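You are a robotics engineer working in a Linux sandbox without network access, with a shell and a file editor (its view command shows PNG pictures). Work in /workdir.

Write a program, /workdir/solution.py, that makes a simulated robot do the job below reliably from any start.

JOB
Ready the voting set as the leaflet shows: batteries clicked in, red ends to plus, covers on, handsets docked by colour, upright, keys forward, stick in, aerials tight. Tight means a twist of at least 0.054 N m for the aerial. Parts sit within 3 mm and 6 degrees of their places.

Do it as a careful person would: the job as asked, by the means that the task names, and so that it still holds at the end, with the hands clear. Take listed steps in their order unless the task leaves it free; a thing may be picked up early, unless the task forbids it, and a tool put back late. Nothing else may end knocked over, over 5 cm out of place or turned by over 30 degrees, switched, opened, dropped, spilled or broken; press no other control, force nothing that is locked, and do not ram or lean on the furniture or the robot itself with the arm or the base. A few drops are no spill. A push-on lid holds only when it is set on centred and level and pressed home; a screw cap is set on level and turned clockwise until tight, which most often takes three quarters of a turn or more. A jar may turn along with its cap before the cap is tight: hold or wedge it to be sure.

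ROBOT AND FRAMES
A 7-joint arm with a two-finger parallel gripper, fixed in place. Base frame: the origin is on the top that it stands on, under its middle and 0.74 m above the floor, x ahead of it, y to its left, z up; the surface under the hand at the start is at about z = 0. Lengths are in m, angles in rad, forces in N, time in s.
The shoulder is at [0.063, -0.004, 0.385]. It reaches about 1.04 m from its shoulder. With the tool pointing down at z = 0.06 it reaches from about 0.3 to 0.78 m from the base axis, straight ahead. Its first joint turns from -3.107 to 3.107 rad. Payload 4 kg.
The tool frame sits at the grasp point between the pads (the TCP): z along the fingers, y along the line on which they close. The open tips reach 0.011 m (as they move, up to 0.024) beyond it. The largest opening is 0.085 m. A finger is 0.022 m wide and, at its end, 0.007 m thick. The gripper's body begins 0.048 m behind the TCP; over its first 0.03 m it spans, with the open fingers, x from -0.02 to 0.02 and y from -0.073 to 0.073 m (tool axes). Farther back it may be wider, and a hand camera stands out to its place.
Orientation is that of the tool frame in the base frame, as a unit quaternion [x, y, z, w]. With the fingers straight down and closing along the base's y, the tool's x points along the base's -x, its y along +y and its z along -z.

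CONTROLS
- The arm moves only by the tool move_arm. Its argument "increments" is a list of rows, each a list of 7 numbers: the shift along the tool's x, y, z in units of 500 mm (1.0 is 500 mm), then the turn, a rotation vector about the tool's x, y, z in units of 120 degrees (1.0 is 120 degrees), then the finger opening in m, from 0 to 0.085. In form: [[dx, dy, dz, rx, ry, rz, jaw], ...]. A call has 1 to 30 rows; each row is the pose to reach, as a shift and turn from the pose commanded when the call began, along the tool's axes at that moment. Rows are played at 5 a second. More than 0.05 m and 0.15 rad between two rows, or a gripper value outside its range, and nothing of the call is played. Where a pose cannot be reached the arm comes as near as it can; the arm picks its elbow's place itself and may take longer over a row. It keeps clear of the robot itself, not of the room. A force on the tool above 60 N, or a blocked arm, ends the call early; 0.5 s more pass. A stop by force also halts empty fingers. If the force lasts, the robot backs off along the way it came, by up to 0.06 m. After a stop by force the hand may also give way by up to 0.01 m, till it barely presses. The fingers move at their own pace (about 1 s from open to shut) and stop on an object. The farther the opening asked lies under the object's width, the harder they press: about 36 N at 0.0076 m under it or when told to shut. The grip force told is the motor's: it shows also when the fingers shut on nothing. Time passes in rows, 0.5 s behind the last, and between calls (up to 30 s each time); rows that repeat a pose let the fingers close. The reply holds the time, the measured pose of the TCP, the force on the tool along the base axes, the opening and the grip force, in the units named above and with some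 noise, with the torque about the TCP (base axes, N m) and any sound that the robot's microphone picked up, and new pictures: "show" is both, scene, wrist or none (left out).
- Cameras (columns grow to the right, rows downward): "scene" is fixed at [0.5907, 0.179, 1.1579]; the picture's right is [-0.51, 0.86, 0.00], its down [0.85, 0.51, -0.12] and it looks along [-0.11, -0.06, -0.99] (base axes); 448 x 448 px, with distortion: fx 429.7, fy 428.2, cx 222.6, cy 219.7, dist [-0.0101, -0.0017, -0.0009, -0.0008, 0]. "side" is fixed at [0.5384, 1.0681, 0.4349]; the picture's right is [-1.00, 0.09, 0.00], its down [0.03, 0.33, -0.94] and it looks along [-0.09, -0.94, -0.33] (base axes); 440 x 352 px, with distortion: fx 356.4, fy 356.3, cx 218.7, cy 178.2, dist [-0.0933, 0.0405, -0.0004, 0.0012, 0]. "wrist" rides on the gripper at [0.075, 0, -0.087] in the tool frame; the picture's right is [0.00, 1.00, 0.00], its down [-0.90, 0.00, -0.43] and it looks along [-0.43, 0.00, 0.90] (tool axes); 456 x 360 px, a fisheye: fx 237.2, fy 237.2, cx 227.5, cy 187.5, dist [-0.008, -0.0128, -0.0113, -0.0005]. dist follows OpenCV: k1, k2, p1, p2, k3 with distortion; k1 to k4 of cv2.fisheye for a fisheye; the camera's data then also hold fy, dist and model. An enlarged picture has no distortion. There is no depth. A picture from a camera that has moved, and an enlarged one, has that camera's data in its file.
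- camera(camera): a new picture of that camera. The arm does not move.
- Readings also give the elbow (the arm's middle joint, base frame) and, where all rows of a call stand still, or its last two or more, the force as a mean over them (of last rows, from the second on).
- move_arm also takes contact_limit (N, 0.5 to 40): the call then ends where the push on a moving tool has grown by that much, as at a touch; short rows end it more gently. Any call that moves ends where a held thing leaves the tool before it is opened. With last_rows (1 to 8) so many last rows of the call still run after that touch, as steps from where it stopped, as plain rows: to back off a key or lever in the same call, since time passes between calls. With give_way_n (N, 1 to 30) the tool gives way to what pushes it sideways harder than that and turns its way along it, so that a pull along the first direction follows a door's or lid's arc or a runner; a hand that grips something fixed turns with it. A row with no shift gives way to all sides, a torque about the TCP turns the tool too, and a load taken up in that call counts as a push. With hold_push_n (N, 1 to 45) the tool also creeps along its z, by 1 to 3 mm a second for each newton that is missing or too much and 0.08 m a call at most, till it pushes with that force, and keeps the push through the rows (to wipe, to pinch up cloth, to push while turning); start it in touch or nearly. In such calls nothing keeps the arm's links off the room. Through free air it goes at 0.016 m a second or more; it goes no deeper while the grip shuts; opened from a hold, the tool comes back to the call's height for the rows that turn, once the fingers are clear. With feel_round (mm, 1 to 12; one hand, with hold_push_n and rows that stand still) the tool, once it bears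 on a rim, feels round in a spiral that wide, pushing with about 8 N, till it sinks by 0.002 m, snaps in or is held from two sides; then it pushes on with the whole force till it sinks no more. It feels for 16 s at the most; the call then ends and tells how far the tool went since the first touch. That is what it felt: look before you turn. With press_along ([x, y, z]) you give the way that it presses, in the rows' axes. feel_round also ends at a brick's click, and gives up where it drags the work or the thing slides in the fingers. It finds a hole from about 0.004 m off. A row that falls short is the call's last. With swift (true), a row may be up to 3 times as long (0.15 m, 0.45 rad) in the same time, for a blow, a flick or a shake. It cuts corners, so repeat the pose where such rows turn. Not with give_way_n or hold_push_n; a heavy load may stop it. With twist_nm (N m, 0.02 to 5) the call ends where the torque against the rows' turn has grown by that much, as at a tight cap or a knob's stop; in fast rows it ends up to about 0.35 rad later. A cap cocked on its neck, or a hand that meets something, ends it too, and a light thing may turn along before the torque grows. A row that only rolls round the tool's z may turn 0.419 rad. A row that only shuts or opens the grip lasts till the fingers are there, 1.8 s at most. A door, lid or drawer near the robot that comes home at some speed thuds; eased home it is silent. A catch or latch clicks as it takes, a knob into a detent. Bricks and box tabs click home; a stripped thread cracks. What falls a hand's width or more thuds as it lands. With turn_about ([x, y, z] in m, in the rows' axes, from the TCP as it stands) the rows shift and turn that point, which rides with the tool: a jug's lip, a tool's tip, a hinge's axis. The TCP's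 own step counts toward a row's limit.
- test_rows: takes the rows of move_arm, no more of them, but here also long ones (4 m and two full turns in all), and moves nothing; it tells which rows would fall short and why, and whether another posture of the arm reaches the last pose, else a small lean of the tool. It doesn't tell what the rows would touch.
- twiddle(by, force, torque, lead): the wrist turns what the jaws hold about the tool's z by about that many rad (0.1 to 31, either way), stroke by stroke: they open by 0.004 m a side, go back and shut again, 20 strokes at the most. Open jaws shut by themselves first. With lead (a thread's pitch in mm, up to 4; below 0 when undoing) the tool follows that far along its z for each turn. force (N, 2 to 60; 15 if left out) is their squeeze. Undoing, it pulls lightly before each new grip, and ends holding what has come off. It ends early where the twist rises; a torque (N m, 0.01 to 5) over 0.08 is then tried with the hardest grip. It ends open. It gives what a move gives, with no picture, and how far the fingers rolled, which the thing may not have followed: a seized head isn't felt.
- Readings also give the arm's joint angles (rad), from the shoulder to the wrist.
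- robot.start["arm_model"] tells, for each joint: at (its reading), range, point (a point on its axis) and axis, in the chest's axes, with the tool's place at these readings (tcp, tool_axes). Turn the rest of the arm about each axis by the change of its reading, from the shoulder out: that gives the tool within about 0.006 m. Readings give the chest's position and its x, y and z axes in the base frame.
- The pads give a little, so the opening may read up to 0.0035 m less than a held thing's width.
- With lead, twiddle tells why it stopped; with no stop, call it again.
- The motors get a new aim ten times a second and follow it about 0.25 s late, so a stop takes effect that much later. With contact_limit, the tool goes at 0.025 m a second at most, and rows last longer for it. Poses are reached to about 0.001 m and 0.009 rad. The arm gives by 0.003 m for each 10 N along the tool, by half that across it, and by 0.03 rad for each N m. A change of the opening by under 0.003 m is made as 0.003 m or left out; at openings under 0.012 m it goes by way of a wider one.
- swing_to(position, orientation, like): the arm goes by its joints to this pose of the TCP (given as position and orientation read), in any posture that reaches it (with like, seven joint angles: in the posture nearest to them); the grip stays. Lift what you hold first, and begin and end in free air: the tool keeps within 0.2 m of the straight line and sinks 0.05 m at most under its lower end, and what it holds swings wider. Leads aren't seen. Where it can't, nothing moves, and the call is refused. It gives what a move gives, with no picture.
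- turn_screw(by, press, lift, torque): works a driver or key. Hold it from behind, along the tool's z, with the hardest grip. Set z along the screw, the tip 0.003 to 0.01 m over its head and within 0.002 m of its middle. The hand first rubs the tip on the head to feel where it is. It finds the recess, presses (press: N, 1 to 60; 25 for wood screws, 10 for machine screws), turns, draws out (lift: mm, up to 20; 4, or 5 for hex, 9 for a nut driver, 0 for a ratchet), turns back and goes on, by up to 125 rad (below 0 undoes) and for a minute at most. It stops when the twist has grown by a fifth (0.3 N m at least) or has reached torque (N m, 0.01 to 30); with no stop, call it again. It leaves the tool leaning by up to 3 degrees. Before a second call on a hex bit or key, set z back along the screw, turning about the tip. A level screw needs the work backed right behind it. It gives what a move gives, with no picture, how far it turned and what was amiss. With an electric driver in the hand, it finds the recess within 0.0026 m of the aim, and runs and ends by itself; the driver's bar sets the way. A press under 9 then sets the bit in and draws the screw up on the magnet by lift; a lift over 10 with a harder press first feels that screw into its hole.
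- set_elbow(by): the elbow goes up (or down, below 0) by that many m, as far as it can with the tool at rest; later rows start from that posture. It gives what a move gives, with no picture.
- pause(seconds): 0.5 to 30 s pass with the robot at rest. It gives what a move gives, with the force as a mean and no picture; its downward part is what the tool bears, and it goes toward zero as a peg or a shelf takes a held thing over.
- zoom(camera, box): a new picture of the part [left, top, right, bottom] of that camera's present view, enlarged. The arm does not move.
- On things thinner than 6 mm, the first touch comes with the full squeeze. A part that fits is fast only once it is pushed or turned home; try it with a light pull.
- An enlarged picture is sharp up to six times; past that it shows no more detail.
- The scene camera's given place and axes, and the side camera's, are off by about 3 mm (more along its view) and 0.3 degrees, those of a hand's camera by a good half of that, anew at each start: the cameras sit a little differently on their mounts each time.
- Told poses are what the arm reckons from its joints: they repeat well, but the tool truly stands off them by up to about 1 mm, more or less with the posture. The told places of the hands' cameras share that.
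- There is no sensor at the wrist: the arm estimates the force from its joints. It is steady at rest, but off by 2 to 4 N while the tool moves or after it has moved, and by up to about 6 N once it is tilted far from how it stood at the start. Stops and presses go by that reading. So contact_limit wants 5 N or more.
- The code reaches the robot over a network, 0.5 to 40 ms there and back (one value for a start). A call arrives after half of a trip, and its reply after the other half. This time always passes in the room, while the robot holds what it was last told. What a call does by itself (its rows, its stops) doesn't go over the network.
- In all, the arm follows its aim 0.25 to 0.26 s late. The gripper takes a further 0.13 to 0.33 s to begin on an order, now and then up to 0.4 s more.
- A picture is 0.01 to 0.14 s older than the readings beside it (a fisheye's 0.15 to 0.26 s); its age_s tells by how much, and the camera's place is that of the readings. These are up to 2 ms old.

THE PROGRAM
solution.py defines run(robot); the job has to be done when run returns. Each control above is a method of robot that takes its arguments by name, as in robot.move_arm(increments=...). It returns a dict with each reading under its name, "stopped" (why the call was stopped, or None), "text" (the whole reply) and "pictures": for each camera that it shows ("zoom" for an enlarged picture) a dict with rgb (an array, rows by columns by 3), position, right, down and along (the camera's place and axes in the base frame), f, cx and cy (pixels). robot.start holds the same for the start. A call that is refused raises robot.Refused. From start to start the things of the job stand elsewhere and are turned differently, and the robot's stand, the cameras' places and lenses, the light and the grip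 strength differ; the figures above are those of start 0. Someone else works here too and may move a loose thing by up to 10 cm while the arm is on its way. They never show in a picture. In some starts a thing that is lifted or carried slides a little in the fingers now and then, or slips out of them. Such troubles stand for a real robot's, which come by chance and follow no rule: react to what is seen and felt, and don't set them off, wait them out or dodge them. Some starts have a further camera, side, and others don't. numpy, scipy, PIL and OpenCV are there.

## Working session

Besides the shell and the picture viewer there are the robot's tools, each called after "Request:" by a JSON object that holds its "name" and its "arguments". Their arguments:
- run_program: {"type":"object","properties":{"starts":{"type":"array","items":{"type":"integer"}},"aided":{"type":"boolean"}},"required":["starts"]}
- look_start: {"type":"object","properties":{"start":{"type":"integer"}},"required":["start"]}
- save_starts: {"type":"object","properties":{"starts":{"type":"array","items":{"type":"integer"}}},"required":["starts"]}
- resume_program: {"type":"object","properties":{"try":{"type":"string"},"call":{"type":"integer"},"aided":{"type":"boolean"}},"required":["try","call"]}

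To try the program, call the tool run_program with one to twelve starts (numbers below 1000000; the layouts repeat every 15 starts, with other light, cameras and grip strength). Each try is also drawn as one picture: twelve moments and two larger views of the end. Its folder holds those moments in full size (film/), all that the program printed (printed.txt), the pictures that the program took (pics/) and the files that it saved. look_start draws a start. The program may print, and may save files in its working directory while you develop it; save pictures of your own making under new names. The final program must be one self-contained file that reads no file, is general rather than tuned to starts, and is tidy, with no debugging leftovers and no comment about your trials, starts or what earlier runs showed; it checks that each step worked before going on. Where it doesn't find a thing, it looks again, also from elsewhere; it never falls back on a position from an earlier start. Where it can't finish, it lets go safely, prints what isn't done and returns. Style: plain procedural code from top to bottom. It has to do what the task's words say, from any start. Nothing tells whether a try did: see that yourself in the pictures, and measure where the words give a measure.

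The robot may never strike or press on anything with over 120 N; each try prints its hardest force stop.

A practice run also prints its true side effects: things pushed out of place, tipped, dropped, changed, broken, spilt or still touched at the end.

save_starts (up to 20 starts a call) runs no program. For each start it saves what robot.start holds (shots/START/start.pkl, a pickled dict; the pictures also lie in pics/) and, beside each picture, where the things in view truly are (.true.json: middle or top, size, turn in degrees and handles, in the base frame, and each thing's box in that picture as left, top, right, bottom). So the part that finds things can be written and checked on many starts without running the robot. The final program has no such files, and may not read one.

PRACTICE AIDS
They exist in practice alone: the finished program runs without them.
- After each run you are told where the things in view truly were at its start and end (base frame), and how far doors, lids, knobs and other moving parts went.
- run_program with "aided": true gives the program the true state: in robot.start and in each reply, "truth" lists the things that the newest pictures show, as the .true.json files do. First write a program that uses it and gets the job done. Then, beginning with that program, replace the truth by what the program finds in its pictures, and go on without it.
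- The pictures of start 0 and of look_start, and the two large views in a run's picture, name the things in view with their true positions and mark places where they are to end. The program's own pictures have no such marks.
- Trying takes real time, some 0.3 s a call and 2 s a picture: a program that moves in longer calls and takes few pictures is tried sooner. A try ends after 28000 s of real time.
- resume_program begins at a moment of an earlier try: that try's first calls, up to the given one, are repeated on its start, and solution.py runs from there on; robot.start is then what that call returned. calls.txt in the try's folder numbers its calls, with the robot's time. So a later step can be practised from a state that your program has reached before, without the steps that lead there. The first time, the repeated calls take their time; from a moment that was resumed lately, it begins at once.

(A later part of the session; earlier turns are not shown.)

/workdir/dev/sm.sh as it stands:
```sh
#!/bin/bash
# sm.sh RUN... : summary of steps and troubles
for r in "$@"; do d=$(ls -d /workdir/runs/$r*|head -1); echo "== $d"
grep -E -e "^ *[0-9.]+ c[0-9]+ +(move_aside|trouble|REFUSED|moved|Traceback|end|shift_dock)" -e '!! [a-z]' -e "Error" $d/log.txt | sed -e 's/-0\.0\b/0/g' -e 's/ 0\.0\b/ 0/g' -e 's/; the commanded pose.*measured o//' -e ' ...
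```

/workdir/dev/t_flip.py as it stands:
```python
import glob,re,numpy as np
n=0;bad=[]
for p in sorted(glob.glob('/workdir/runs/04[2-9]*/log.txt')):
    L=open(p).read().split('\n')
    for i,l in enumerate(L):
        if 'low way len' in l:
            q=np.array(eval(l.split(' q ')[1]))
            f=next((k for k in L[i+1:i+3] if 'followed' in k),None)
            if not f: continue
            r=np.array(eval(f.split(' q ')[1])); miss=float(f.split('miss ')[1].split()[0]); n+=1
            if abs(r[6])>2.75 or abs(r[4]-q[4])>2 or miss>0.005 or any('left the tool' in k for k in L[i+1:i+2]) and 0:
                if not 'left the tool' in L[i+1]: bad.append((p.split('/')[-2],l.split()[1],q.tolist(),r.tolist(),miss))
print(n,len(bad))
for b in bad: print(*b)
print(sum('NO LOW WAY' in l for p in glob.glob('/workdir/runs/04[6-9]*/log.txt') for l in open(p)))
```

Request:
{"name": "run_program", "arguments": {"starts": [135,136,137,138,139,140,141,142,143,144,145,146]}}

```text
start 135: the program ran to its end; ended at 1541 s after 1107 calls; force stops 0; side effects: none; picture: runs/050_start135/film.png
truly, at the start (base frame, m): voting dock middle [0.385, -0.044, 0.027], turned -134.0 degrees; blue voting handset middle [0.234, 0.08, 0.012], turned 129.0 degrees; green voting handset middle [0.123, -0.135, 0.012], turned -114.0 degrees; orange voting handset middle [0.316, 0.168, 0.012], turned 9.0 degrees; battery middle [0.668, 0.247, 0.007], turned -132.0 degrees; battery middle [0.626, 0.201, 0.007], turned 114.0 degrees; blue battery cover middle [0.815, 0.184, 0.006], turned -168.0 degrees; battery middle [0.557, 0.448, 0.007], turned -89.0 degrees; battery middle [0.425, 0.394, 0.007], turned 67.0 degrees; green battery cover middle [0.536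, 0.13, 0.006], turned -140.0 degrees; battery middle [0.53, -0.037, 0.007], turned -110.0 degrees; battery middle [0.391, 0.285, 0.007], turned 140.0 degrees; orange battery cover middle [0.612, 0.069, 0.006], turned -119.0 degrees; aerial middle [0.231, -0.161, 0.05], turned -127.0 degrees; aerial middle [0.171, -0.241, 0.05], turned -127.0 degrees; receiver stick middle [0.201, -0.201, 0.035], turned -127.0 degrees
truly, at the end (base frame, m): voting dock middle [0.385, -0.044, 0.027], turned -134.0 degrees; blue voting handset middle [0.43, 0.025, 0.083], turned -44.0 degrees; green voting handset middle [0.374, -0.034, 0.083], turned -45.0 degrees; orange voting handset middle [0.318, -0.091, 0.083], turned -43.0 degrees; battery middle [0.424, 0.018, 0.086], turned 42.0 degrees; battery middle [0.368, -0.04, 0.086], turned -134.0 degrees; blue battery cover middle [0.434, 0.021, 0.086], turned -68.0 degrees; battery middle [0.38, -0.027, 0.086], turned -134.0 degrees; battery middle [0.324, -0.084, 0.086], turned 46.0 degrees; green battery cover middle [0.378, -0.038, 0.086], turned 108.0 degrees; battery middle [0.436, 0.031, 0.086], turned 46.0 degrees; battery middle [0.312, -0.097, 0.086], turned 46.0 degrees; orange battery cover middle [0.322, -0.095, 0.086], turned 45.0 degrees; aerial middle [0.497, 0.011, 0.091], turned -55.0 degrees; aerial middle [0.334, -0.158, 0.091], turned -131.0 degrees; receiver stick middle [0.386, -0.101, 0.058], turned -134.0 degrees
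the stick: the stick cannot be brought to its place in this grip
The voting set is ready.

start 136: the program ran to its end; ended at 1491 s after 1067 calls; force stops 0; side effects: none; picture: runs/050_start136/film.png
truly, at the start (base frame, m): voting dock middle [0.399, -0.06, 0.027], turned -134.0 degrees; blue voting handset middle [0.269, -0.001, 0.012], turned -154.0 degrees; green voting handset middle [0.153, -0.148, 0.012], turned -149.0 degrees; orange voting handset middle [0.387, 0.119, 0.012], turned -135.0 degrees; battery middle [0.555, 0.467, 0.007], turned -142.0 degrees; battery middle [0.454, 0.382, 0.007], turned -83.0 degrees; blue battery cover middle [0.749, 0.225, 0.006], turned -170.0 degrees; battery middle [0.314, 0.141, 0.007], turned -59.0 degrees; battery middle [0.678, 0.363, 0.007], turned -31.0 degrees; green battery cover middle [0.609, 0.044, 0.006], turned -156.0 degrees; battery middle [0.696, -0.046, 0.007], turned -13.0 degrees; battery middle [0.21, 0.076, 0.007], turned -137.0 degrees; orange battery cover middle [0.71, 0.122, 0.006], turned -117.0 degrees; aerial middle [0.254, -0.221, 0.05], turned -128.0 degrees; aerial middle [0.192, -0.3, 0.05], turned -128.0 degrees; receiver stick middle [0.223, -0.26, 0.035], turned -128.0 degrees
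truly, at the end (base frame, m): voting dock middle [0.399, -0.059, 0.027], turned -134.0 degrees; blue voting handset middle [0.443, 0.009, 0.083], turned -44.0 degrees; green voting handset middle [0.388, -0.048, 0.083], turned -45.0 degrees; orange voting handset middle [0.332, -0.106, 0.083], turned -45.0 degrees; battery middle [0.438, 0.002, 0.086], turned 45.0 degrees; battery middle [0.339, -0.1, 0.086], turned -27.0 degrees; blue battery cover middle [0.448, 0.004, 0.086], turned -41.0 degrees; battery middle [0.326, -0.113, 0.086], turned 46.0 degrees; battery middle [0.395, -0.042, 0.086], turned -134.0 degrees; green battery cover middle [0.393, -0.052, 0.086], turned -99.0 degrees; battery middle [0.382, -0.055, 0.086], turned 46.0 degrees; battery middle [0.45, 0.015, 0.086], turned -132.0 degrees; orange battery cover middle [0.337, -0.11, 0.086], turned -127.0 degrees; aerial middle [0.511, -0.004, 0.091], turned -86.0 degrees; aerial middle [0.348, -0.173, 0.091], turned -87.0 degrees; receiver stick middle [0.4, -0.115, 0.058], turned -135.0 degrees
batteries in the green handset: the battery 5 was not between the fingers
The voting set is ready.

start 137: the program ran to its end; ended at 1519 s after 1096 calls; force stops 0; side effects: none; picture: runs/050_start137/film.png
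truly, at the start (base frame, m): voting dock middle [0.488, 0.038, 0.027], turned 28.0 degrees; blue voting handset middle [0.361, 0.137, 0.012], turned -139.0 degrees; green voting handset middle [0.216, 0.164, 0.012], turned -106.0 degrees; orange voting handset middle [0.472, 0.241, 0.012], turned -141.0 degrees; battery middle [0.465, 0.362, 0.007], turned -128.0 degrees; battery middle [0.874, 0.329, 0.007], turned -164.0 degrees; blue battery cover middle [0.65, 0.304, 0.006], turned 24.0 degrees; battery middle [0.601, 0.499, 0.007], turned -92.0 degrees; battery middle [0.665, 0.144, 0.007], turned -131.0 degrees; green battery cover middle [0.599, 0.212, 0.006], turned -66.0 degrees; battery middle [0.345, 0.359, 0.007], turned 101.0 degrees; battery middle [0.29, 0.256, 0.007], turned 75.0 degrees; orange battery cover middle [0.788, 0.218, 0.006], turned -139.0 degrees; aerial middle [0.4, -0.14, 0.05], turned -154.0 degrees; aerial middle [0.311, -0.184, 0.05], turned -154.0 degrees; receiver stick middle [0.356, -0.162, 0.035], turned -154.0 degrees
truly, at the end (base frame, m): voting dock middle [0.488, 0.038, 0.027], turned 29.0 degrees; blue voting handset middle [0.426, -0.014, 0.083], turned 116.0 degrees; green voting handset middle [0.495, 0.024, 0.083], turned 116.0 degrees; orange voting handset middle [0.566, 0.062, 0.083], turned 119.0 degrees; battery middle [0.574, 0.067, 0.086], turned -152.0 degrees; battery middle [0.417, -0.018, 0.086], turned 29.0 degrees; blue battery cover middle [0.423, -0.009, 0.086], turned 28.0 degrees; battery middle [0.433, -0.01, 0.086], turned -148.0 degrees; battery middle [0.487, 0.021, 0.086], turned -151.0 degrees; green battery cover middle [0.492, 0.03, 0.086], turned 66.0 degrees; battery middle [0.558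, 0.058, 0.086], turned -152.0 degrees; battery middle [0.503, 0.029, 0.086], turned -151.0 degrees; orange battery cover middle [0.563, 0.067, 0.086], turned 118.0 degrees; aerial middle [0.57, 0.131, 0.091], turned -105.0 degrees; aerial middle [0.365, 0.019, 0.091], turned -118.0 degrees; receiver stick middle [0.504, 0.092, 0.058], turned 28.0 degrees
batteries in the blue handset: the battery 6 slipped out of the fingers
the orange cover: the orange cover slipped out of the fingers
the orange cover: the orange cover slipped out of the fingers
The voting set is ready.

start 138: the program ran to its end; ended at 1597 s after 1121 calls; force stops 0; side effects: none; picture: runs/050_start138/film.png
truly, at the start (base frame, m): voting dock middle [0.46, -0.027, 0.027], turned 35.0 degrees; blue voting handset middle [0.286, 0.04, 0.012], turned -74.0 degrees; green voting handset middle [0.183, -0.053, 0.012], turned -132.0 degrees; orange voting handset middle [0.386, 0.139, 0.012], turned -61.0 degrees; battery middle [0.602, 0.07, 0.007], turned -54.0 degrees; battery middle [0.455, 0.403, 0.007], turned 177.0 degrees; blue battery cover middle [0.784, 0.194, 0.006], turned 87.0 degrees; battery middle [0.35, 0.274, 0.007], turned -50.0 degrees; battery middle [0.547, 0.393, 0.007], turned -178.0 degrees; green battery cover middle [0.562, 0.154, 0.006], turned -116.0 degrees; battery middle [0.428, 0.284, 0.007], turned -141.0 degrees; battery middle [0.679, 0.175, 0.007], turned -170.0 degrees; orange battery cover middle [0.734, 0.291, 0.006], turned 79.0 degrees; aerial middle [0.238, -0.186, 0.05], turned -124.0 degrees; aerial middle [0.183, -0.269, 0.05], turned -124.0 degrees; receiver stick middle [0.211, -0.228, 0.035], turned -124.0 degrees
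truly, at the end (base frame, m): voting dock middle [0.459, -0.027, 0.027], turned 35.0 degrees; blue voting handset middle [0.403, -0.087, 0.083], turned 125.0 degrees; green voting handset middle [0.469, -0.041, 0.083], turned 125.0 degrees; orange voting handset middle [0.534, 0.006, 0.083], turned 123.0 degrees; battery middle [0.395, -0.091, 0.086], turned 35.0 degrees; battery middle [0.41, -0.081, 0.086], turned 38.0 degrees; blue battery cover middle [0.399, -0.082, 0.086], turned -37.0 degrees; battery middle [0.541, 0.012, 0.086], turned -142.0 degrees; battery middle [0.476, -0.035, 0.086], turned 42.0 degrees; green battery cover middle [0.465, -0.036, 0.086], turned 44.0 degrees; battery middle [0.527, 0.002, 0.086], turned -145.0 degrees; battery middle [0.461, -0.046, 0.086], turned 37.0 degrees; orange battery cover middle [0.531, 0.011, 0.086], turned -142.0 degrees; aerial middle [0.339, -0.06, 0.091], turned -143.0 degrees; aerial middle [0.531, 0.074, 0.091], turned -7.0 degrees; receiver stick middle [0.469, 0.029, 0.058], turned 34.0 degrees
batteries in the green handset: the battery 4 was not between the fingers
The voting set is ready.

start 139: the program ran to its end; ended at 1581 s after 1159 calls; force stops 0; side effects: none; picture: runs/050_start139/film.png
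truly, at the start (base frame, m): voting dock middle [0.67, -0.14, 0.027], turned 134.0 degrees; blue voting handset middle [0.638, -0.263, 0.012], turned -44.0 degrees; green voting handset middle [0.544, -0.407, 0.012], turned -73.0 degrees; orange voting handset middle [0.475, -0.172, 0.012], turned 84.0 degrees; battery middle [0.289, -0.13, 0.007], turned -24.0 degrees; battery middle [0.364, 0.082, 0.007], turned -159.0 degrees; blue battery cover middle [0.313, 0.182, 0.006], turned -68.0 degrees; battery middle [0.366, -0.305, 0.007], turned 141.0 degrees; battery middle [0.195, -0.189, 0.007], turned 106.0 degrees; green battery cover middle [0.481, 0.056, 0.006], turned 74.0 degrees; battery middle [0.507, -0.039, 0.007], turned 106.0 degrees; battery middle [0.387, 0.22, 0.007], turned -104.0 degrees; orange battery cover middle [0.477, 0.197, 0.006], turned -14.0 degrees; aerial middle [0.746, -0.32, 0.05], turned -45.0 degrees; aerial middle [0.817, -0.39, 0.05], turned -45.0 degrees; receiver stick middle [0.781, -0.355, 0.035], turned -45.0 degrees
truly, at the end (base frame, m): voting dock middle [0.669, -0.14, 0.027], turned 134.0 degrees; blue voting handset middle [0.737, -0.186, 0.083], turned -136.0 degrees; green voting handset middle [0.681, -0.129, 0.083], turned -136.0 degrees; orange voting handset middle [0.624, -0.072, 0.083], turned -136.0 degrees; battery middle [0.743, -0.193, 0.086], turned 134.0 degrees; battery middle [0.674, -0.122, 0.086], turned -46.0 degrees; blue battery cover middle [0.732, -0.19, 0.086], turned -47.0 degrees; battery middle [0.63, -0.079, 0.086], turned -46.0 degrees; battery middle [0.73, -0.18, 0.086], turned -46.0 degrees; green battery cover middle [0.677, -0.133, 0.086], turned -48.0 degrees; battery middle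 [0.618, -0.066, 0.086], turned -46.0 degrees; battery middle [0.687, -0.135, 0.086], turned -46.0 degrees; orange battery cover middle [0.62, -0.076, 0.086], turned 22.0 degrees; aerial middle [0.72, -0.253, 0.091], turned -45.0 degrees; aerial middle [0.557, -0.085, 0.091], turned -1.0 degrees; receiver stick middle [0.612, -0.139, 0.058], turned -46.0 degrees
The voting set is ready.

start 140: the program ran to its end; ended at 1481 s after 1070 calls; force stops 0; side effects: none; picture: runs/050_start140/film.png
truly, at the start (base frame, m): voting dock middle [0.66, -0.171, 0.027], turned -52.0 degrees; blue voting handset middle [0.559, -0.303, 0.012], turned 132.0 degrees; green voting handset middle [0.667, -0.401, 0.012], turned -47.0 degrees; orange voting handset middle [0.456, -0.187, 0.012], turned -45.0 degrees; battery middle [0.29, 0.225, 0.007], turned -123.0 degrees; battery middle [0.453, 0.176, 0.007], turned -18.0 degrees; blue battery cover middle [0.304, 0.128, 0.006], turned 80.0 degrees; battery middle [0.51, 0.042, 0.007], turned -25.0 degrees; battery middle [0.272, -0.124, 0.007], turned -131.0 degrees; green battery cover middle [0.483, -0.038, 0.006], turned -106.0 degrees; battery middle [0.354, -0.204, 0.007], turned -127.0 degrees; battery middle [0.48, -0.325, 0.007], turned 50.0 degrees; orange battery cover middle [0.409, 0.091, 0.006], turned -43.0 degrees; aerial middle [0.72, -0.36, 0.05], turned -41.0 degrees; aerial middle [0.796, -0.426, 0.05], turned -41.0 degrees; receiver stick middle [0.758, -0.393, 0.035], turned -41.0 degrees
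truly, at the end (base frame, m): voting dock middle [0.635, -0.17, 0.027], turned -55.0 degrees; blue voting handset middle [0.576, -0.114, 0.083], turned 35.0 degrees; green voting handset middle [0.622, -0.178, 0.083], turned 35.0 degrees; orange voting handset middle [0.668, -0.245, 0.083], turned 35.0 degrees; battery middle [0.582, -0.121, 0.086], turned 123.0 degrees; battery middle [0.617, -0.171, 0.086], turned -55.0 degrees; blue battery cover middle [0.581, -0.11, 0.086], turned -157.0 degrees; battery middle [0.627, -0.185, 0.086], turned 116.0 degrees; battery middle [0.571, -0.106, 0.086], turned -54.0 degrees; green battery cover middle [0.627, -0.175, 0.086], turned 27.0 degrees; battery middle [0.663, -0.237, 0.086], turned -55.0 degrees; battery middle [0.673, -0.252, 0.086], turned -47.0 degrees; orange battery cover middle [0.673, -0.242, 0.086], turned 9.0 degrees; aerial middle [0.603, -0.05, 0.091], turned -11.0 degrees; aerial middle [0.736, -0.242, 0.091], turned -52.0 degrees; receiver stick middle [0.69, -0.18, 0.058], turned -56.0 degrees
batteries in the green handset: the battery 1 was not between the fingers
The voting set is ready.

start 141: the program ran to its end; ended at 1497 s after 1102 calls; force stops 0; side effects: none; picture: runs/050_start141/film.png
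truly, at the start (base frame, m): voting dock middle [0.483, 0.014, 0.027], turned -134.0 degrees; blue voting handset middle [0.355, 0.058, 0.012], turned -143.0 degrees; green voting handset middle [0.233, 0.104, 0.012], turned -108.0 degrees; orange voting handset middle [0.449, 0.195, 0.012], turned -129.0 degrees; battery middle [0.693, 0.502, 0.007], turned 173.0 degrees; battery middle [0.67, 0.267, 0.007], turned 67.0 degrees; blue battery cover middle [0.789, 0.3, 0.006], turned -66.0 degrees; battery middle [0.336, 0.212, 0.007], turned -155.0 degrees; battery middle [0.725, 0.09, 0.007], turned 142.0 degrees; green battery cover middle [0.607, 0.185, 0.006], turned 101.0 degrees; battery middle [0.396, 0.386, 0.007], turned -93.0 degrees; battery middle [0.5, 0.347, 0.007], turned 174.0 degrees; orange battery cover middle [0.744, 0.168, 0.006], turned 45.0 degrees; aerial middle [0.314, -0.065, 0.05], turned -128.0 degrees; aerial middle [0.253, -0.144, 0.05], turned -128.0 degrees; receiver stick middle [0.283, -0.104, 0.035], turned -128.0 degrees
truly, at the end (base frame, m): voting dock middle [0.482, 0.014, 0.027], turned -134.0 degrees; blue voting handset middle [0.527, 0.082, 0.083], turned -44.0 degrees; green voting handset middle [0.472, 0.024, 0.083], turned -44.0 degrees; orange voting handset middle [0.416, -0.034, 0.083], turned -44.0 degrees; battery middle [0.533, 0.088, 0.086], turned 45.0 degrees; battery middle [0.478, 0.03, 0.086], turned 41.0 degrees; blue battery cover middle [0.531, 0.078, 0.086], turned 23.0 degrees; battery middle [0.422, -0.028, 0.086], turned 43.0 degrees; battery middle [0.521, 0.075, 0.086], turned 45.0 degrees; green battery cover middle [0.476, 0.02, 0.086], turned 135.0 degrees; battery middle [0.466,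 0.018, 0.086], turned -131.0 degrees; battery middle [0.41, -0.041, 0.086], turned 45.0 degrees; orange battery cover middle [0.42, -0.038, 0.086], turned -152.0 degrees; aerial middle [0.432, -0.1, 0.091], turned -178.0 degrees; aerial middle [0.594, 0.069, 0.091], turned -133.0 degrees; receiver stick middle [0.484, -0.043, 0.058], turned -133.0 degrees
The voting set is ready.

start 142: the program ran to its end; ended at 1565 s after 1161 calls; force stops 0; side effects: none; picture: runs/050_start142/film.png
truly, at the start (base frame, m): voting dock middle [0.475, 0.073, 0.027], turned -151.0 degrees; blue voting handset middle [0.336, 0.133, 0.012], turned -139.0 degrees; green voting handset middle [0.258, 0.171, 0.012], turned -142.0 degrees; orange voting handset middle [0.374, 0.389, 0.012], turned -32.0 degrees; battery middle [0.586, 0.506, 0.007], turned -13.0 degrees; battery middle [0.445, 0.229, 0.007], turned 19.0 degrees; blue battery cover middle [0.815, 0.375, 0.006], turned -161.0 degrees; battery middle [0.678, 0.349, 0.007], turned 30.0 degrees; battery middle [0.494, 0.281, 0.007], turned 14.0 degrees; green battery cover middle [0.621, 0.261, 0.006], turned -119.0 degrees; battery middle [0.746, 0.429, 0.007], turned 141.0 degrees; battery middle [0.479, 0.437, 0.007], turned 8.0 degrees; orange battery cover middle [0.743, 0.247, 0.006], turned 160.0 degrees; aerial middle [0.289, -0.09, 0.05], turned -119.0 degrees; aerial middle [0.241, -0.177, 0.05], turned -119.0 degrees; receiver stick middle [0.265, -0.133, 0.035], turned -119.0 degrees
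truly, at the end (base frame, m): voting dock middle [0.475, 0.073, 0.027], turned -151.0 degrees; blue voting handset middle [0.536, 0.126, 0.083], turned -64.0 degrees; green voting handset middle [0.466, 0.087, 0.083], turned -61.0 degrees; orange voting handset middle [0.397, 0.048, 0.083], turned -65.0 degrees; battery middle [0.528, 0.122, 0.086], turned 29.0 degrees; battery middle [0.459, 0.082, 0.086], turned 28.0 degrees; blue battery cover middle [0.539, 0.121, 0.086], turned 28.0 degrees; battery middle [0.475, 0.091, 0.086], turned -149.0 degrees; battery middle [0.405, 0.052, 0.086], turned -151.0 degrees; green battery cover middle [0.469, 0.082, 0.086], turned -32.0 degrees; battery middle [0.544, 0.13, 0.086], turned -151.0 degrees; battery middle [0.389, 0.043, 0.086], turned 29.0 degrees; orange battery cover middle [0.4, 0.043, 0.086], turned 179.0 degrees; aerial middle [0.393, -0.02, 0.091], turned -103.0 degrees; aerial middle [0.597, 0.093, 0.091], turned -103.0 degrees; receiver stick middle [0.46, 0.019, 0.058], turned -152.0 degrees
The voting set is ready.

start 143: the program ran to its end; ended at 1384 s after 972 calls; force stops 0; side effects: none; picture: runs/050_start143/film.png
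truly, at the start (base frame, m): voting dock middle [0.532, -0.01, 0.027], turned -136.0 degrees; blue voting handset middle [0.324, 0.155, 0.012], turned -116.0 degrees; green voting handset middle [0.2, 0.052, 0.012], turned -125.0 degrees; orange voting handset middle [0.452, 0.229, 0.012], turned -25.0 degrees; battery middle [0.586, 0.42, 0.007], turned 54.0 degrees; battery middle [0.644, 0.258, 0.007], turned 21.0 degrees; blue battery cover middle [0.826, 0.295, 0.006], turned 168.0 degrees; battery middle [0.492, 0.409, 0.007], turned 36.0 degrees; battery middle [0.54, 0.369, 0.007], turned 82.0 degrees; green battery cover middle [0.599, 0.189, 0.006], turned -137.0 degrees; battery middle [0.481, 0.32, 0.007], turned -30.0 degrees; battery middle [0.717, 0.296, 0.007], turned 56.0 degrees; orange battery cover middle [0.711, 0.134, 0.006], turned -86.0 degrees; aerial middle [0.343, -0.21, 0.05], turned -155.0 degrees; aerial middle [0.253, -0.253, 0.05], turned -155.0 degrees; receiver stick middle [0.298, -0.232, 0.035], turned -155.0 degrees
truly, at the end (base frame, m): voting dock middle [0.533, -0.01, 0.027], turned -136.0 degrees; blue voting handset middle [0.58, 0.057, 0.083], turned -46.0 degrees; green voting handset middle [0.522, 0.002, 0.083], turned -46.0 degrees; orange voting handset middle [0.464, -0.054, 0.083], turned -45.0 degrees; battery middle [0.529, 0.007, 0.086], turned 44.0 degrees; battery middle [0.586, 0.063, 0.086], turned -135.0 degrees; blue battery cover middle [0.584, 0.053, 0.086], turned 36.0 degrees; battery middle [0.516, -0.005, 0.086], turned 44.0 degrees; battery middle [0.471, -0.048, 0.086], turned 44.0 degrees; green battery cover middle [0.526, -0.003, 0.086], turned -60.0 degrees; battery middle [0.458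, -0.061, 0.086], turned 46.0 degrees; battery middle [0.573, 0.05, 0.086], turned -134.0 degrees; orange battery cover middle [0.469, -0.058, 0.086], turned -16.0 degrees; aerial middle [0.478, -0.122, 0.091], turned -133.0 degrees; aerial middle [0.646, 0.041, 0.091], turned -134.0 degrees; receiver stick middle [0.532, -0.067, 0.058], turned -135.0 degrees
docking the green handset: the green handset did not come to rest as planned
The voting set is ready.

start 144: the program ran to its end; ended at 1580 s after 1140 calls; force stops 0; side effects: none; picture: runs/050_start144/film.png
truly, at the start (base frame, m): voting dock middle [0.47, -0.031, 0.027], turned -118.0 degrees; blue voting handset middle [0.297, 0.038, 0.012], turned -120.0 degrees; green voting handset middle [0.201, -0.152, 0.012], turned -145.0 degrees; orange voting handset middle [0.33, 0.201, 0.012], turned -137.0 degrees; battery middle [0.401, 0.136, 0.007], turned -171.0 degrees; battery middle [0.872, 0.236, 0.007], turned 99.0 degrees; blue battery cover middle [0.686, 0.423, 0.006], turned -41.0 degrees; battery middle [0.69, 0.152, 0.007], turned -50.0 degrees; battery middle [0.689, 0.054, 0.007], turned 169.0 degrees; green battery cover middle [0.6, 0.122, 0.006], turned -132.0 degrees; battery middle [0.758, 0.165, 0.007], turned -34.0 degrees; battery middle [0.444, 0.336, 0.007], turned 85.0 degrees; orange battery cover middle [0.697, 0.233, 0.006], turned -142.0 degrees; aerial middle [0.344, -0.232, 0.05], turned -165.0 degrees; aerial middle [0.247, -0.257, 0.05], turned -165.0 degrees; receiver stick middle [0.296, -0.245, 0.035], turned -165.0 degrees
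truly, at the end (base frame, m): voting dock middle [0.469, -0.031, 0.027], turned -118.0 degrees; blue voting handset middle [0.493, 0.047, 0.083], turned -30.0 degrees; green voting handset middle [0.456, -0.023, 0.083], turned -28.0 degrees; orange voting handset middle [0.418, -0.093, 0.083], turned -28.0 degrees; battery middle [0.414, -0.102, 0.086], turned 60.0 degrees; battery middle [0.489, 0.039, 0.086], turned -118.0 degrees; blue battery cover middle [0.498, 0.044, 0.086], turned -35.0 degrees; battery middle [0.452, -0.032, 0.086], turned 61.0 degrees; battery middle [0.497, 0.055, 0.086], turned -118.0 degrees; green battery cover middle [0.461, -0.026, 0.086], turned -17.0 degrees; battery middle [0.461, -0.016, 0.086], turned -94.0 degrees; battery middle [0.423, -0.086, 0.086], turned -117.0 degrees; orange battery cover middle [0.423, -0.096, 0.086], turned -103.0 degrees; aerial middle [0.452, -0.154, 0.091], turned -160.0 degrees; aerial middle [0.561, 0.053, 0.091], turned -161.0 degrees; receiver stick middle [0.486, -0.085, 0.058], turned -120.0 degrees
The voting set is ready.

start 145: the program ran to its end; ended at 1399 s after 970 calls; force stops 0; side effects: none; picture: runs/050_start145/film.png
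truly, at the start (base frame, m): voting dock middle [0.38, -0.117, 0.027], turned -116.0 degrees; blue voting handset middle [0.229, 0.023, 0.012], turned -22.0 degrees; green voting handset middle [0.099, -0.201, 0.012], turned -114.0 degrees; orange voting handset middle [0.293, 0.122, 0.012], turned 108.0 degrees; battery middle [0.422, 0.089, 0.007], turned -31.0 degrees; battery middle [0.397, 0.37, 0.007], turned -179.0 degrees; blue battery cover middle [0.69, 0.236, 0.006], turned -137.0 degrees; battery middle [0.413, 0.27, 0.007], turned 168.0 degrees; battery middle [0.566, 0.385, 0.007], turned -23.0 degrees; green battery cover middle [0.509, 0.067, 0.006], turned -149.0 degrees; battery middle [0.609, 0.037, 0.007], turned -48.0 degrees; battery middle [0.603, 0.159, 0.007], turned 162.0 degrees; orange battery cover middle [0.7, 0.109, 0.006], turned 161.0 degrees; aerial middle [0.25, -0.304, 0.05], turned -129.0 degrees; aerial middle [0.187, -0.382, 0.05], turned -129.0 degrees; receiver stick middle [0.219, -0.343, 0.035], turned -129.0 degrees
truly, at the end (base frame, m): voting dock middle [0.38, -0.117, 0.027], turned -116.0 degrees; blue voting handset middle [0.401, -0.038, 0.083], turned -27.0 degrees; green voting handset middle [0.366, -0.109, 0.083], turned -27.0 degrees; orange voting handset middle [0.331, -0.182, 0.083], turned -26.0 degrees; battery middle [0.37, -0.102, 0.086], turned -115.0 degrees; battery middle [0.328, -0.19, 0.086], turned 64.0 degrees; blue battery cover middle [0.407, -0.041, 0.086], turned 152.0 degrees; battery middle [0.336, -0.174, 0.086], turned 64.0 degrees; battery middle [0.362, -0.118, 0.086], turned 62.0 degrees; green battery cover middle [0.371, -0.112, 0.086], turned 154.0 degrees; battery middle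 [0.406, -0.03, 0.086], turned 64.0 degrees; battery middle [0.398, -0.047, 0.086], turned 64.0 degrees; orange battery cover middle [0.337, -0.184, 0.086], turned 56.0 degrees; aerial middle [0.47, -0.031, 0.091], turned -112.0 degrees; aerial middle [0.366, -0.241, 0.091], turned -114.0 degrees; receiver stick middle [0.399, -0.171, 0.058], turned -118.0 degrees
The voting set is ready.

start 146: the program ran to its end; ended at 1792 s after 1264 calls; force stops 0; side effects: none; picture: runs/050_start146/film.png
truly, at the start (base frame, m): voting dock middle [0.513, 0.015, 0.027], turned -144.0 degrees; blue voting handset middle [0.341, 0.106, 0.012], turned 122.0 degrees; green voting handset middle [0.229, -0.002, 0.012], turned -124.0 degrees; orange voting handset middle [0.391, 0.317, 0.012], turned -71.0 degrees; battery middle [0.466, 0.229, 0.007], turned 37.0 degrees; battery middle [0.482, 0.176, 0.007], turned -102.0 degrees; blue battery cover middle [0.782, 0.361, 0.006], turned 90.0 degrees; battery middle [0.752, 0.174, 0.007], turned 28.0 degrees; battery middle [0.565, 0.459, 0.007], turned 34.0 degrees; green battery cover middle [0.616, 0.196, 0.006], turned -45.0 degrees; battery middle [0.805, 0.15, 0.007], turned 35.0 degrees; battery middle [0.513, 0.35, 0.007], turned 136.0 degrees; orange battery cover middle [0.695, 0.244, 0.006], turned -114.0 degrees; aerial middle [0.364, -0.109, 0.05], turned -103.0 degrees; aerial middle [0.342, -0.206, 0.05], turned -103.0 degrees; receiver stick middle [0.353, -0.157, 0.035], turned -103.0 degrees
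truly, at the end (base frame, m): voting dock middle [0.513, 0.014, 0.027], turned -145.0 degrees; blue voting handset middle [0.569, 0.074, 0.083], turned -56.0 degrees; green voting handset middle [0.503, 0.028, 0.083], turned -54.0 degrees; orange voting handset middle [0.439, -0.019, 0.083], turned -55.0 degrees; battery middle [0.447, -0.014, 0.086], turned -144.0 degrees; battery middle [0.511, 0.033, 0.086], turned -144.0 degrees; blue battery cover middle [0.573, 0.069, 0.086], turned 144.0 degrees; battery middle [0.496, 0.022, 0.086], turned -144.0 degrees; battery middle [0.577, 0.079, 0.086], turned 35.0 degrees; green battery cover middle [0.507, 0.023, 0.086], turned -84.0 degrees; battery middle [0.562, 0.068, 0.086], turned -145.0 degrees; battery middle [0.432, -0.025, 0.086], turned -144.0 degrees; orange battery cover middle [0.443, -0.024, 0.086], turned -114.0 degrees; aerial middle [0.632, 0.048, 0.091], turned -95.0 degrees; aerial middle [0.442, -0.088, 0.091], turned -89.0 degrees; receiver stick middle [0.504, -0.041, 0.058], turned -145.0 degrees
batteries in the orange handset: the battery 2 slipped out of the fingers
batteries in the green handset: the battery 5 was not between the fingers
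batteries in the green handset: the battery 5 slipped out of the fingers
batteries in the blue handset: the battery 4 slipped out of the fingers
batteries in the blue handset: the battery 4 slipped out of the fingers
batteries in the blue handset: the battery 4 slipped out of the fingers
the stick: the stick cannot be brought to its place in this grip
the stick: the stick does not show clearly
The voting set is ready.
```

```bash
cd /workdir/dev; ./sm.sh 050_start135 050_start140 050_start143 050_start146 049_start123; python3 t_flip.py | tail -3; ls /workdir/runs/050_start135 | head -20
```

```text
== /workdir/runs/050_start135
55.6 c34 moved orange handset [-2.2 -3.4 0 0 0 0]
55.6 c34 moved battery 1 [-1.7 5.3 0 0 0 0.1]
116.1 c85 moved battery 6 [-2.3 -3.9 0 0 0 0.2]
157.3 c127 move_aside green handset list
227.4 c175 moved battery 6 [10.2 0.6 0 0 0 0.5]
282.9 c224 moved green cover [5.1 1.1 0 0 0 0.3]
282.9 c224 moved battery 4 [-1.6 5.7 0 0 0 0]
325.4 c267 move_aside blue handset list
385.8 c311 moved blue cover [5.5 2.9 0 0 0 0]
434.0 c355 move_aside battery 2 list
442.2 c361 moved orange cover [5.7 -1.8 0 0 0 0]
643.8 c541 move_aside blue cover list
731.9 c621 move_aside orange handset list
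822.6 c692 !! it sank and bears again, or is held from two sides [] z 140.6 F [-3.2, -0.8, 1.0] w 0.05
830.0 c699 move_aside green handset list
933.4 c789 move_aside blue handset list
1016.1 c860 !! it sank and bears again, or is held from two sides [] z 140.7 F [-1.2, -1.3, 1.2] w 0.05
1049.4 c888 trouble the stick cannot be brought to its place in this grip
1074.7 c911 moved stick [2.1 2.0 0 0 0 27.0]
1113.7 c947 !! it sank and bears again, or is held from two sides [] z 91.1 F [-0.7, -0.4, 2.6] w 0.0188
1127.0 c962 move_aside aerial 1 list
1313.8 c1029 !! the twist at the wrist rose to the torque asked for ['fingers rolled: 10.053'] z 135.4 F [-2.9, -0.4, -0.9] w 0.01
1325.7 c1030 !! the twist at the wrist rose to the torque asked for ['fingers rolled: 0.035'] z 135.0 F [-2.4, 1.0, -0.1] w 0.0173
1327.9 c1032 move_aside aerial 2 list
1518.5 c1101 !! the twist at the wrist rose to the torque asked for ['fingers rolled: 9.809'] z 134.3 F [-3.1, 0.9, 0.3] w 0.0173
1530.8 c1102 !! the twist at the wrist rose to the torque asked for ['fingers rolled: 0.035'] z 134.0 F [-2.8, 0.7, -0.3] w 0.0173
1541.2 c1107 end
== /workdir/runs/050_start140
150.2 c126 move_aside green handset list
200.0 c168 trouble the battery 1 was not between the fingers
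339.5 c284 moved battery 6 [2.9 2.8 0 0 0 0]
385.3 c327 move_aside battery 5 list
592.7 c521 moved blue cover [3.9 1.7 0 0 0 0.2]
662.1 c583 move_aside orange handset list
741.9 c651 !! it sank and bears again, or is held from two sides [] z 140.9 F [0.3, 1.1, 2.0] w 0.0501
750.5 c660 move_aside green handset list
832.9 c729 !! it sank and bears again, or is held from two sides [] z 140.9 F [0.8, 1.0, 3.3] w 0.0501
840.6 c737 move_aside blue handset list
936.2 c826 move_aside stick list
1027.8 c895 !! it sank and bears again, or is held from two sides [] z 90.0 F [0.7, 0, 2.6] w 0.0189
1045.9 c916 move_aside aerial 1 list
1244.6 c989 !! the twist at the wrist rose to the torque asked for ['fingers rolled: 10.559'] z 132.9 F [-0.6, 0.7, 0.4] w 0.0175
1258.1 c990 !! the twist at the wrist rose to the torque asked for ['fingers rolled: 0.035'] z 132.9 F [0.4, 0.4, 0.3] w 0.0168
1260.6 c992 move_aside aerial 2 list
1460.2 c1064 !! the twist at the wrist rose to the torque asked for ['fingers rolled: 10.123'] z 133.8 F [0.9, 1.7, 1.3] w 0.0164
1472.4 c1065 !! the twist at the wrist rose to the torque asked for ['fingers rolled: 0.035'] z 133.7 F [1.3, 2.4, 1.5] w 0.0172
1481.0 c1070 end
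== /workdir/runs/050_start143
148.4 c123 move_aside green handset list
525.0 c466 move_aside blue cover list
616.4 c549 move_aside orange handset list
699.1 c614 !! it sank and bears again, or is held from two sides [] z 141.3 F [0.5, 0.8, 0.9] w 0.05
706.0 c621 move_aside green handset list
760.8 c654 trouble the green handset did not come to rest as planned
768.8 c658 REFUSED swing_to it found no way there; nothing moved
849.0 c728 move_aside blue handset list
849.0 c728 move_aside blue handset
883.6 c756 move_aside blue handset list
958.6 c817 !! it sank and bears again, or is held from two sides [] z 142.0 F [0.4, 1.0, 0.1] w 0.05
1191.0 c923 !! the twist at the wrist rose to the torque asked for ['fingers rolled: 9.861'] z 140.1 F [0.5, 0.5, 0.6] w 0.0168
1203.2 c924 !! the twist at the wrist rose to the torque asked for ['fingers rolled: 0.035'] z 139.9 F [0.2, 1.6, -0.8] w 0.0168
1360.8 c967 !! the twist at the wrist rose to the torque asked for ['fingers rolled: 9.285'] z 140.4 F [-0.9, 2.0, 0.2] w 0.0168
1373.1 c968 !! the twist at the wrist rose to the torque asked for ['fingers rolled: 0.035'] z 140.3 F [-1.6, 2.2, 1.5] w 0.0155
1383.7 c972 end
== /workdir/runs/050_start146
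110.9 c90 !! the held thing left the toolne [] z 85.0 F [-0.8, 0.7, -0.1] w 0.0059
112.5 c91 trouble the battery 2 slipped out of the fingers
186.8 c151 move_aside green handset list
250.6 c203 trouble the battery 5 was not between the fingers
292.6 c231 !! the held thing left the toolne [] z 92.3 F [2.5, 1.7, -0.2] w 0.0056
294.2 c232 trouble the battery 5 slipped out of the fingers
458.4 c365 !! the held thing left the toolne [] z 88.9 F [1.4, 0.2, 0.1] w 0.0059
460.0 c366 trouble the battery 4 slipped out of the fingers
505.2 c393 !! the held thing left the toolne [] z 88.4 F [1.2, 0.9, 0.8] w 0.0053
506.7 c394 trouble the battery 4 slipped out of the fingers
555.2 c424 !! the held thing left the toolne [] z 84.3 F [2.1, 0.6, 0.1] w 0.0045
556.7 c425 trouble the battery 4 slipped out of the fingers
636.8 c486 move_aside battery 1 list
850.8 c685 move_aside blue cover list
944.3 c764 move_aside orange handset list
1028.7 c835 !! it sank and bears again, or is held from two sides [] z 140.6 F [1.5, 1.5, 2.9] w 0.0501
1035.3 c841 move_aside green handset list
1044.2 c847 moved green handset [-4.1 0.8 0 0 0 0.3]
1132.1 c926 move_aside blue handset list
1220.4 c997 !! it sank and bears again, or is held from two sides [] z 142.0 F [-0.5, 1.4, 4.2] w 0.0501
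1257.3 c1030 trouble the stick cannot be brought to its place in this grip
1294.0 c1059 moved stick [4.1 7.9 0 0 0 6.1]
1294.0 c1060 trouble the stick does not show clearly
1315.7 c1073 move_aside stick list
1414.0 c1150 !! it sank and bears again, or is held from two sides [] z 91.4 F [-0.4, 2.5, 1.0] w 0.0188
1598.6 c1214 !! the twist at the wrist rose to the torque asked for ['fingers rolled: 10.559'] z 135.5 F [2.9, 1.2, 1.3] w 0.0171
1610.5 c1215 !! the twist at the wrist rose to the torque asked for ['fingers rolled: 0.035'] z 135.2 F [1.3, 3.4, 0.5] w 0.0171
1769.3 c1259 !! the twist at the wrist rose to the torque asked for ['fingers rolled: 9.46'] z 136.5 F [2.5, 0.6, 1.2] w 0.0171
1781.3 c1260 !! the twist at the wrist rose to the torque asked for ['fingers rolled: 0.035'] z 136.4 F [2.5, 1.4, 0.9] w 0.0168
1792.0 c1264 end
== /workdir/runs/049_start123
47.9 c29 moved battery 2 [2.7 3.8 0 0 0 0.4]
130.6 c110 move_aside green handset list
183.0 c152 moved battery 6 [2.7 3.0 0 0 0 0.1]
264.4 c235 move_aside blue handset list
319.4 c276 moved blue cover [2.6 -4.6 0 0 0 0.1]
329.0 c281 moved orange cover [4.2 -3.3 0 0 0 0.1]
341.7 c292 !! the held thing left the toolne [] z 88.8 F [0.1, -0.2, -0.2] w 0.0041
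343.2 c293 trouble the battery 3 slipped out of the fingers
425.0 c358 move_aside battery 5 list
520.2 c438 move_aside orange cover list
575.4 c482 moved rack [4.0 0.9 0 0 0 -0.4]
666.0 c569 move_aside blue cover list
758.3 c651 move_aside orange handset list
841.1 c714 !! it sank and bears again, or is held from two sides [] z 141.9 F [-1.0, 0.9, 0.9] w 0.05
848.0 c721 move_aside green handset list
884.5 c741 moved rack [2.7 -3.8 0 0 0 0.2]
949.4 c808 move_aside blue handset list
1193.2 c1008 trouble the stick does not go in
1228.9 c1038 moved stick [-8.1 -16.2 0 0 0 -32.7]
1228.9 c1039 trouble the stick does not show clearly
1313.1 c1098 !! it sank and bears again, or is held from two sides [] z 74.9 F [-1.8, 1.7, 1.3] w 0.0187
1324.0 c1110 move_aside aerial 2 list
1522.2 c1186 !! the twist at the wrist rose to the torque asked for ['fingers rolled: 9.687'] z 135.3 F [-1.3, -0.7, 1.0] w 0.0173
1534.5 c1187 !! the twist at the wrist rose to the torque asked for ['fingers rolled: 0.035'] z 135.2 F [-2.0, -0.4, 0.1] w 0.0173
1712.8 c1237 !! the twist at the wrist rose to the torque asked for ['fingers rolled: 10.105'] z 134.6 F [0.1, 0, 0.4] w 0.0173
1724.6 c1238 !! the twist at the wrist rose to the torque asked for ['fingers rolled: 0.035'] z 134.6 F [-1.2, -2.0, 1.1] w 0.0163
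1732.3 c1243 end
049_start133 c786 [1.47, 1.06, 0.15, 1.86, -1.55, -0.89, 0.25] [1.45, 1.06, 0.12, 1.86, 1.6, 0.92, -2.88] 0.0003
049_start134 c636 [-0.13, 1.09, 0.34, 1.87, 1.42, -1.31, -0.28] [-0.69, 1.15, -0.49, 1.84, -1.36, 0.62, 2.84] 0.0006
3
all.txt
calls.txt
f001.jpg
f002.jpg
f003.jpg
f004.jpg
f005.jpg
f006.jpg
f007.jpg
f008.jpg
f009.jpg
f010.jpg
f011.jpg
f012.jpg
f013.jpg
f014.jpg
f015.jpg
f016.jpg
f017.jpg
f018.jpg
```

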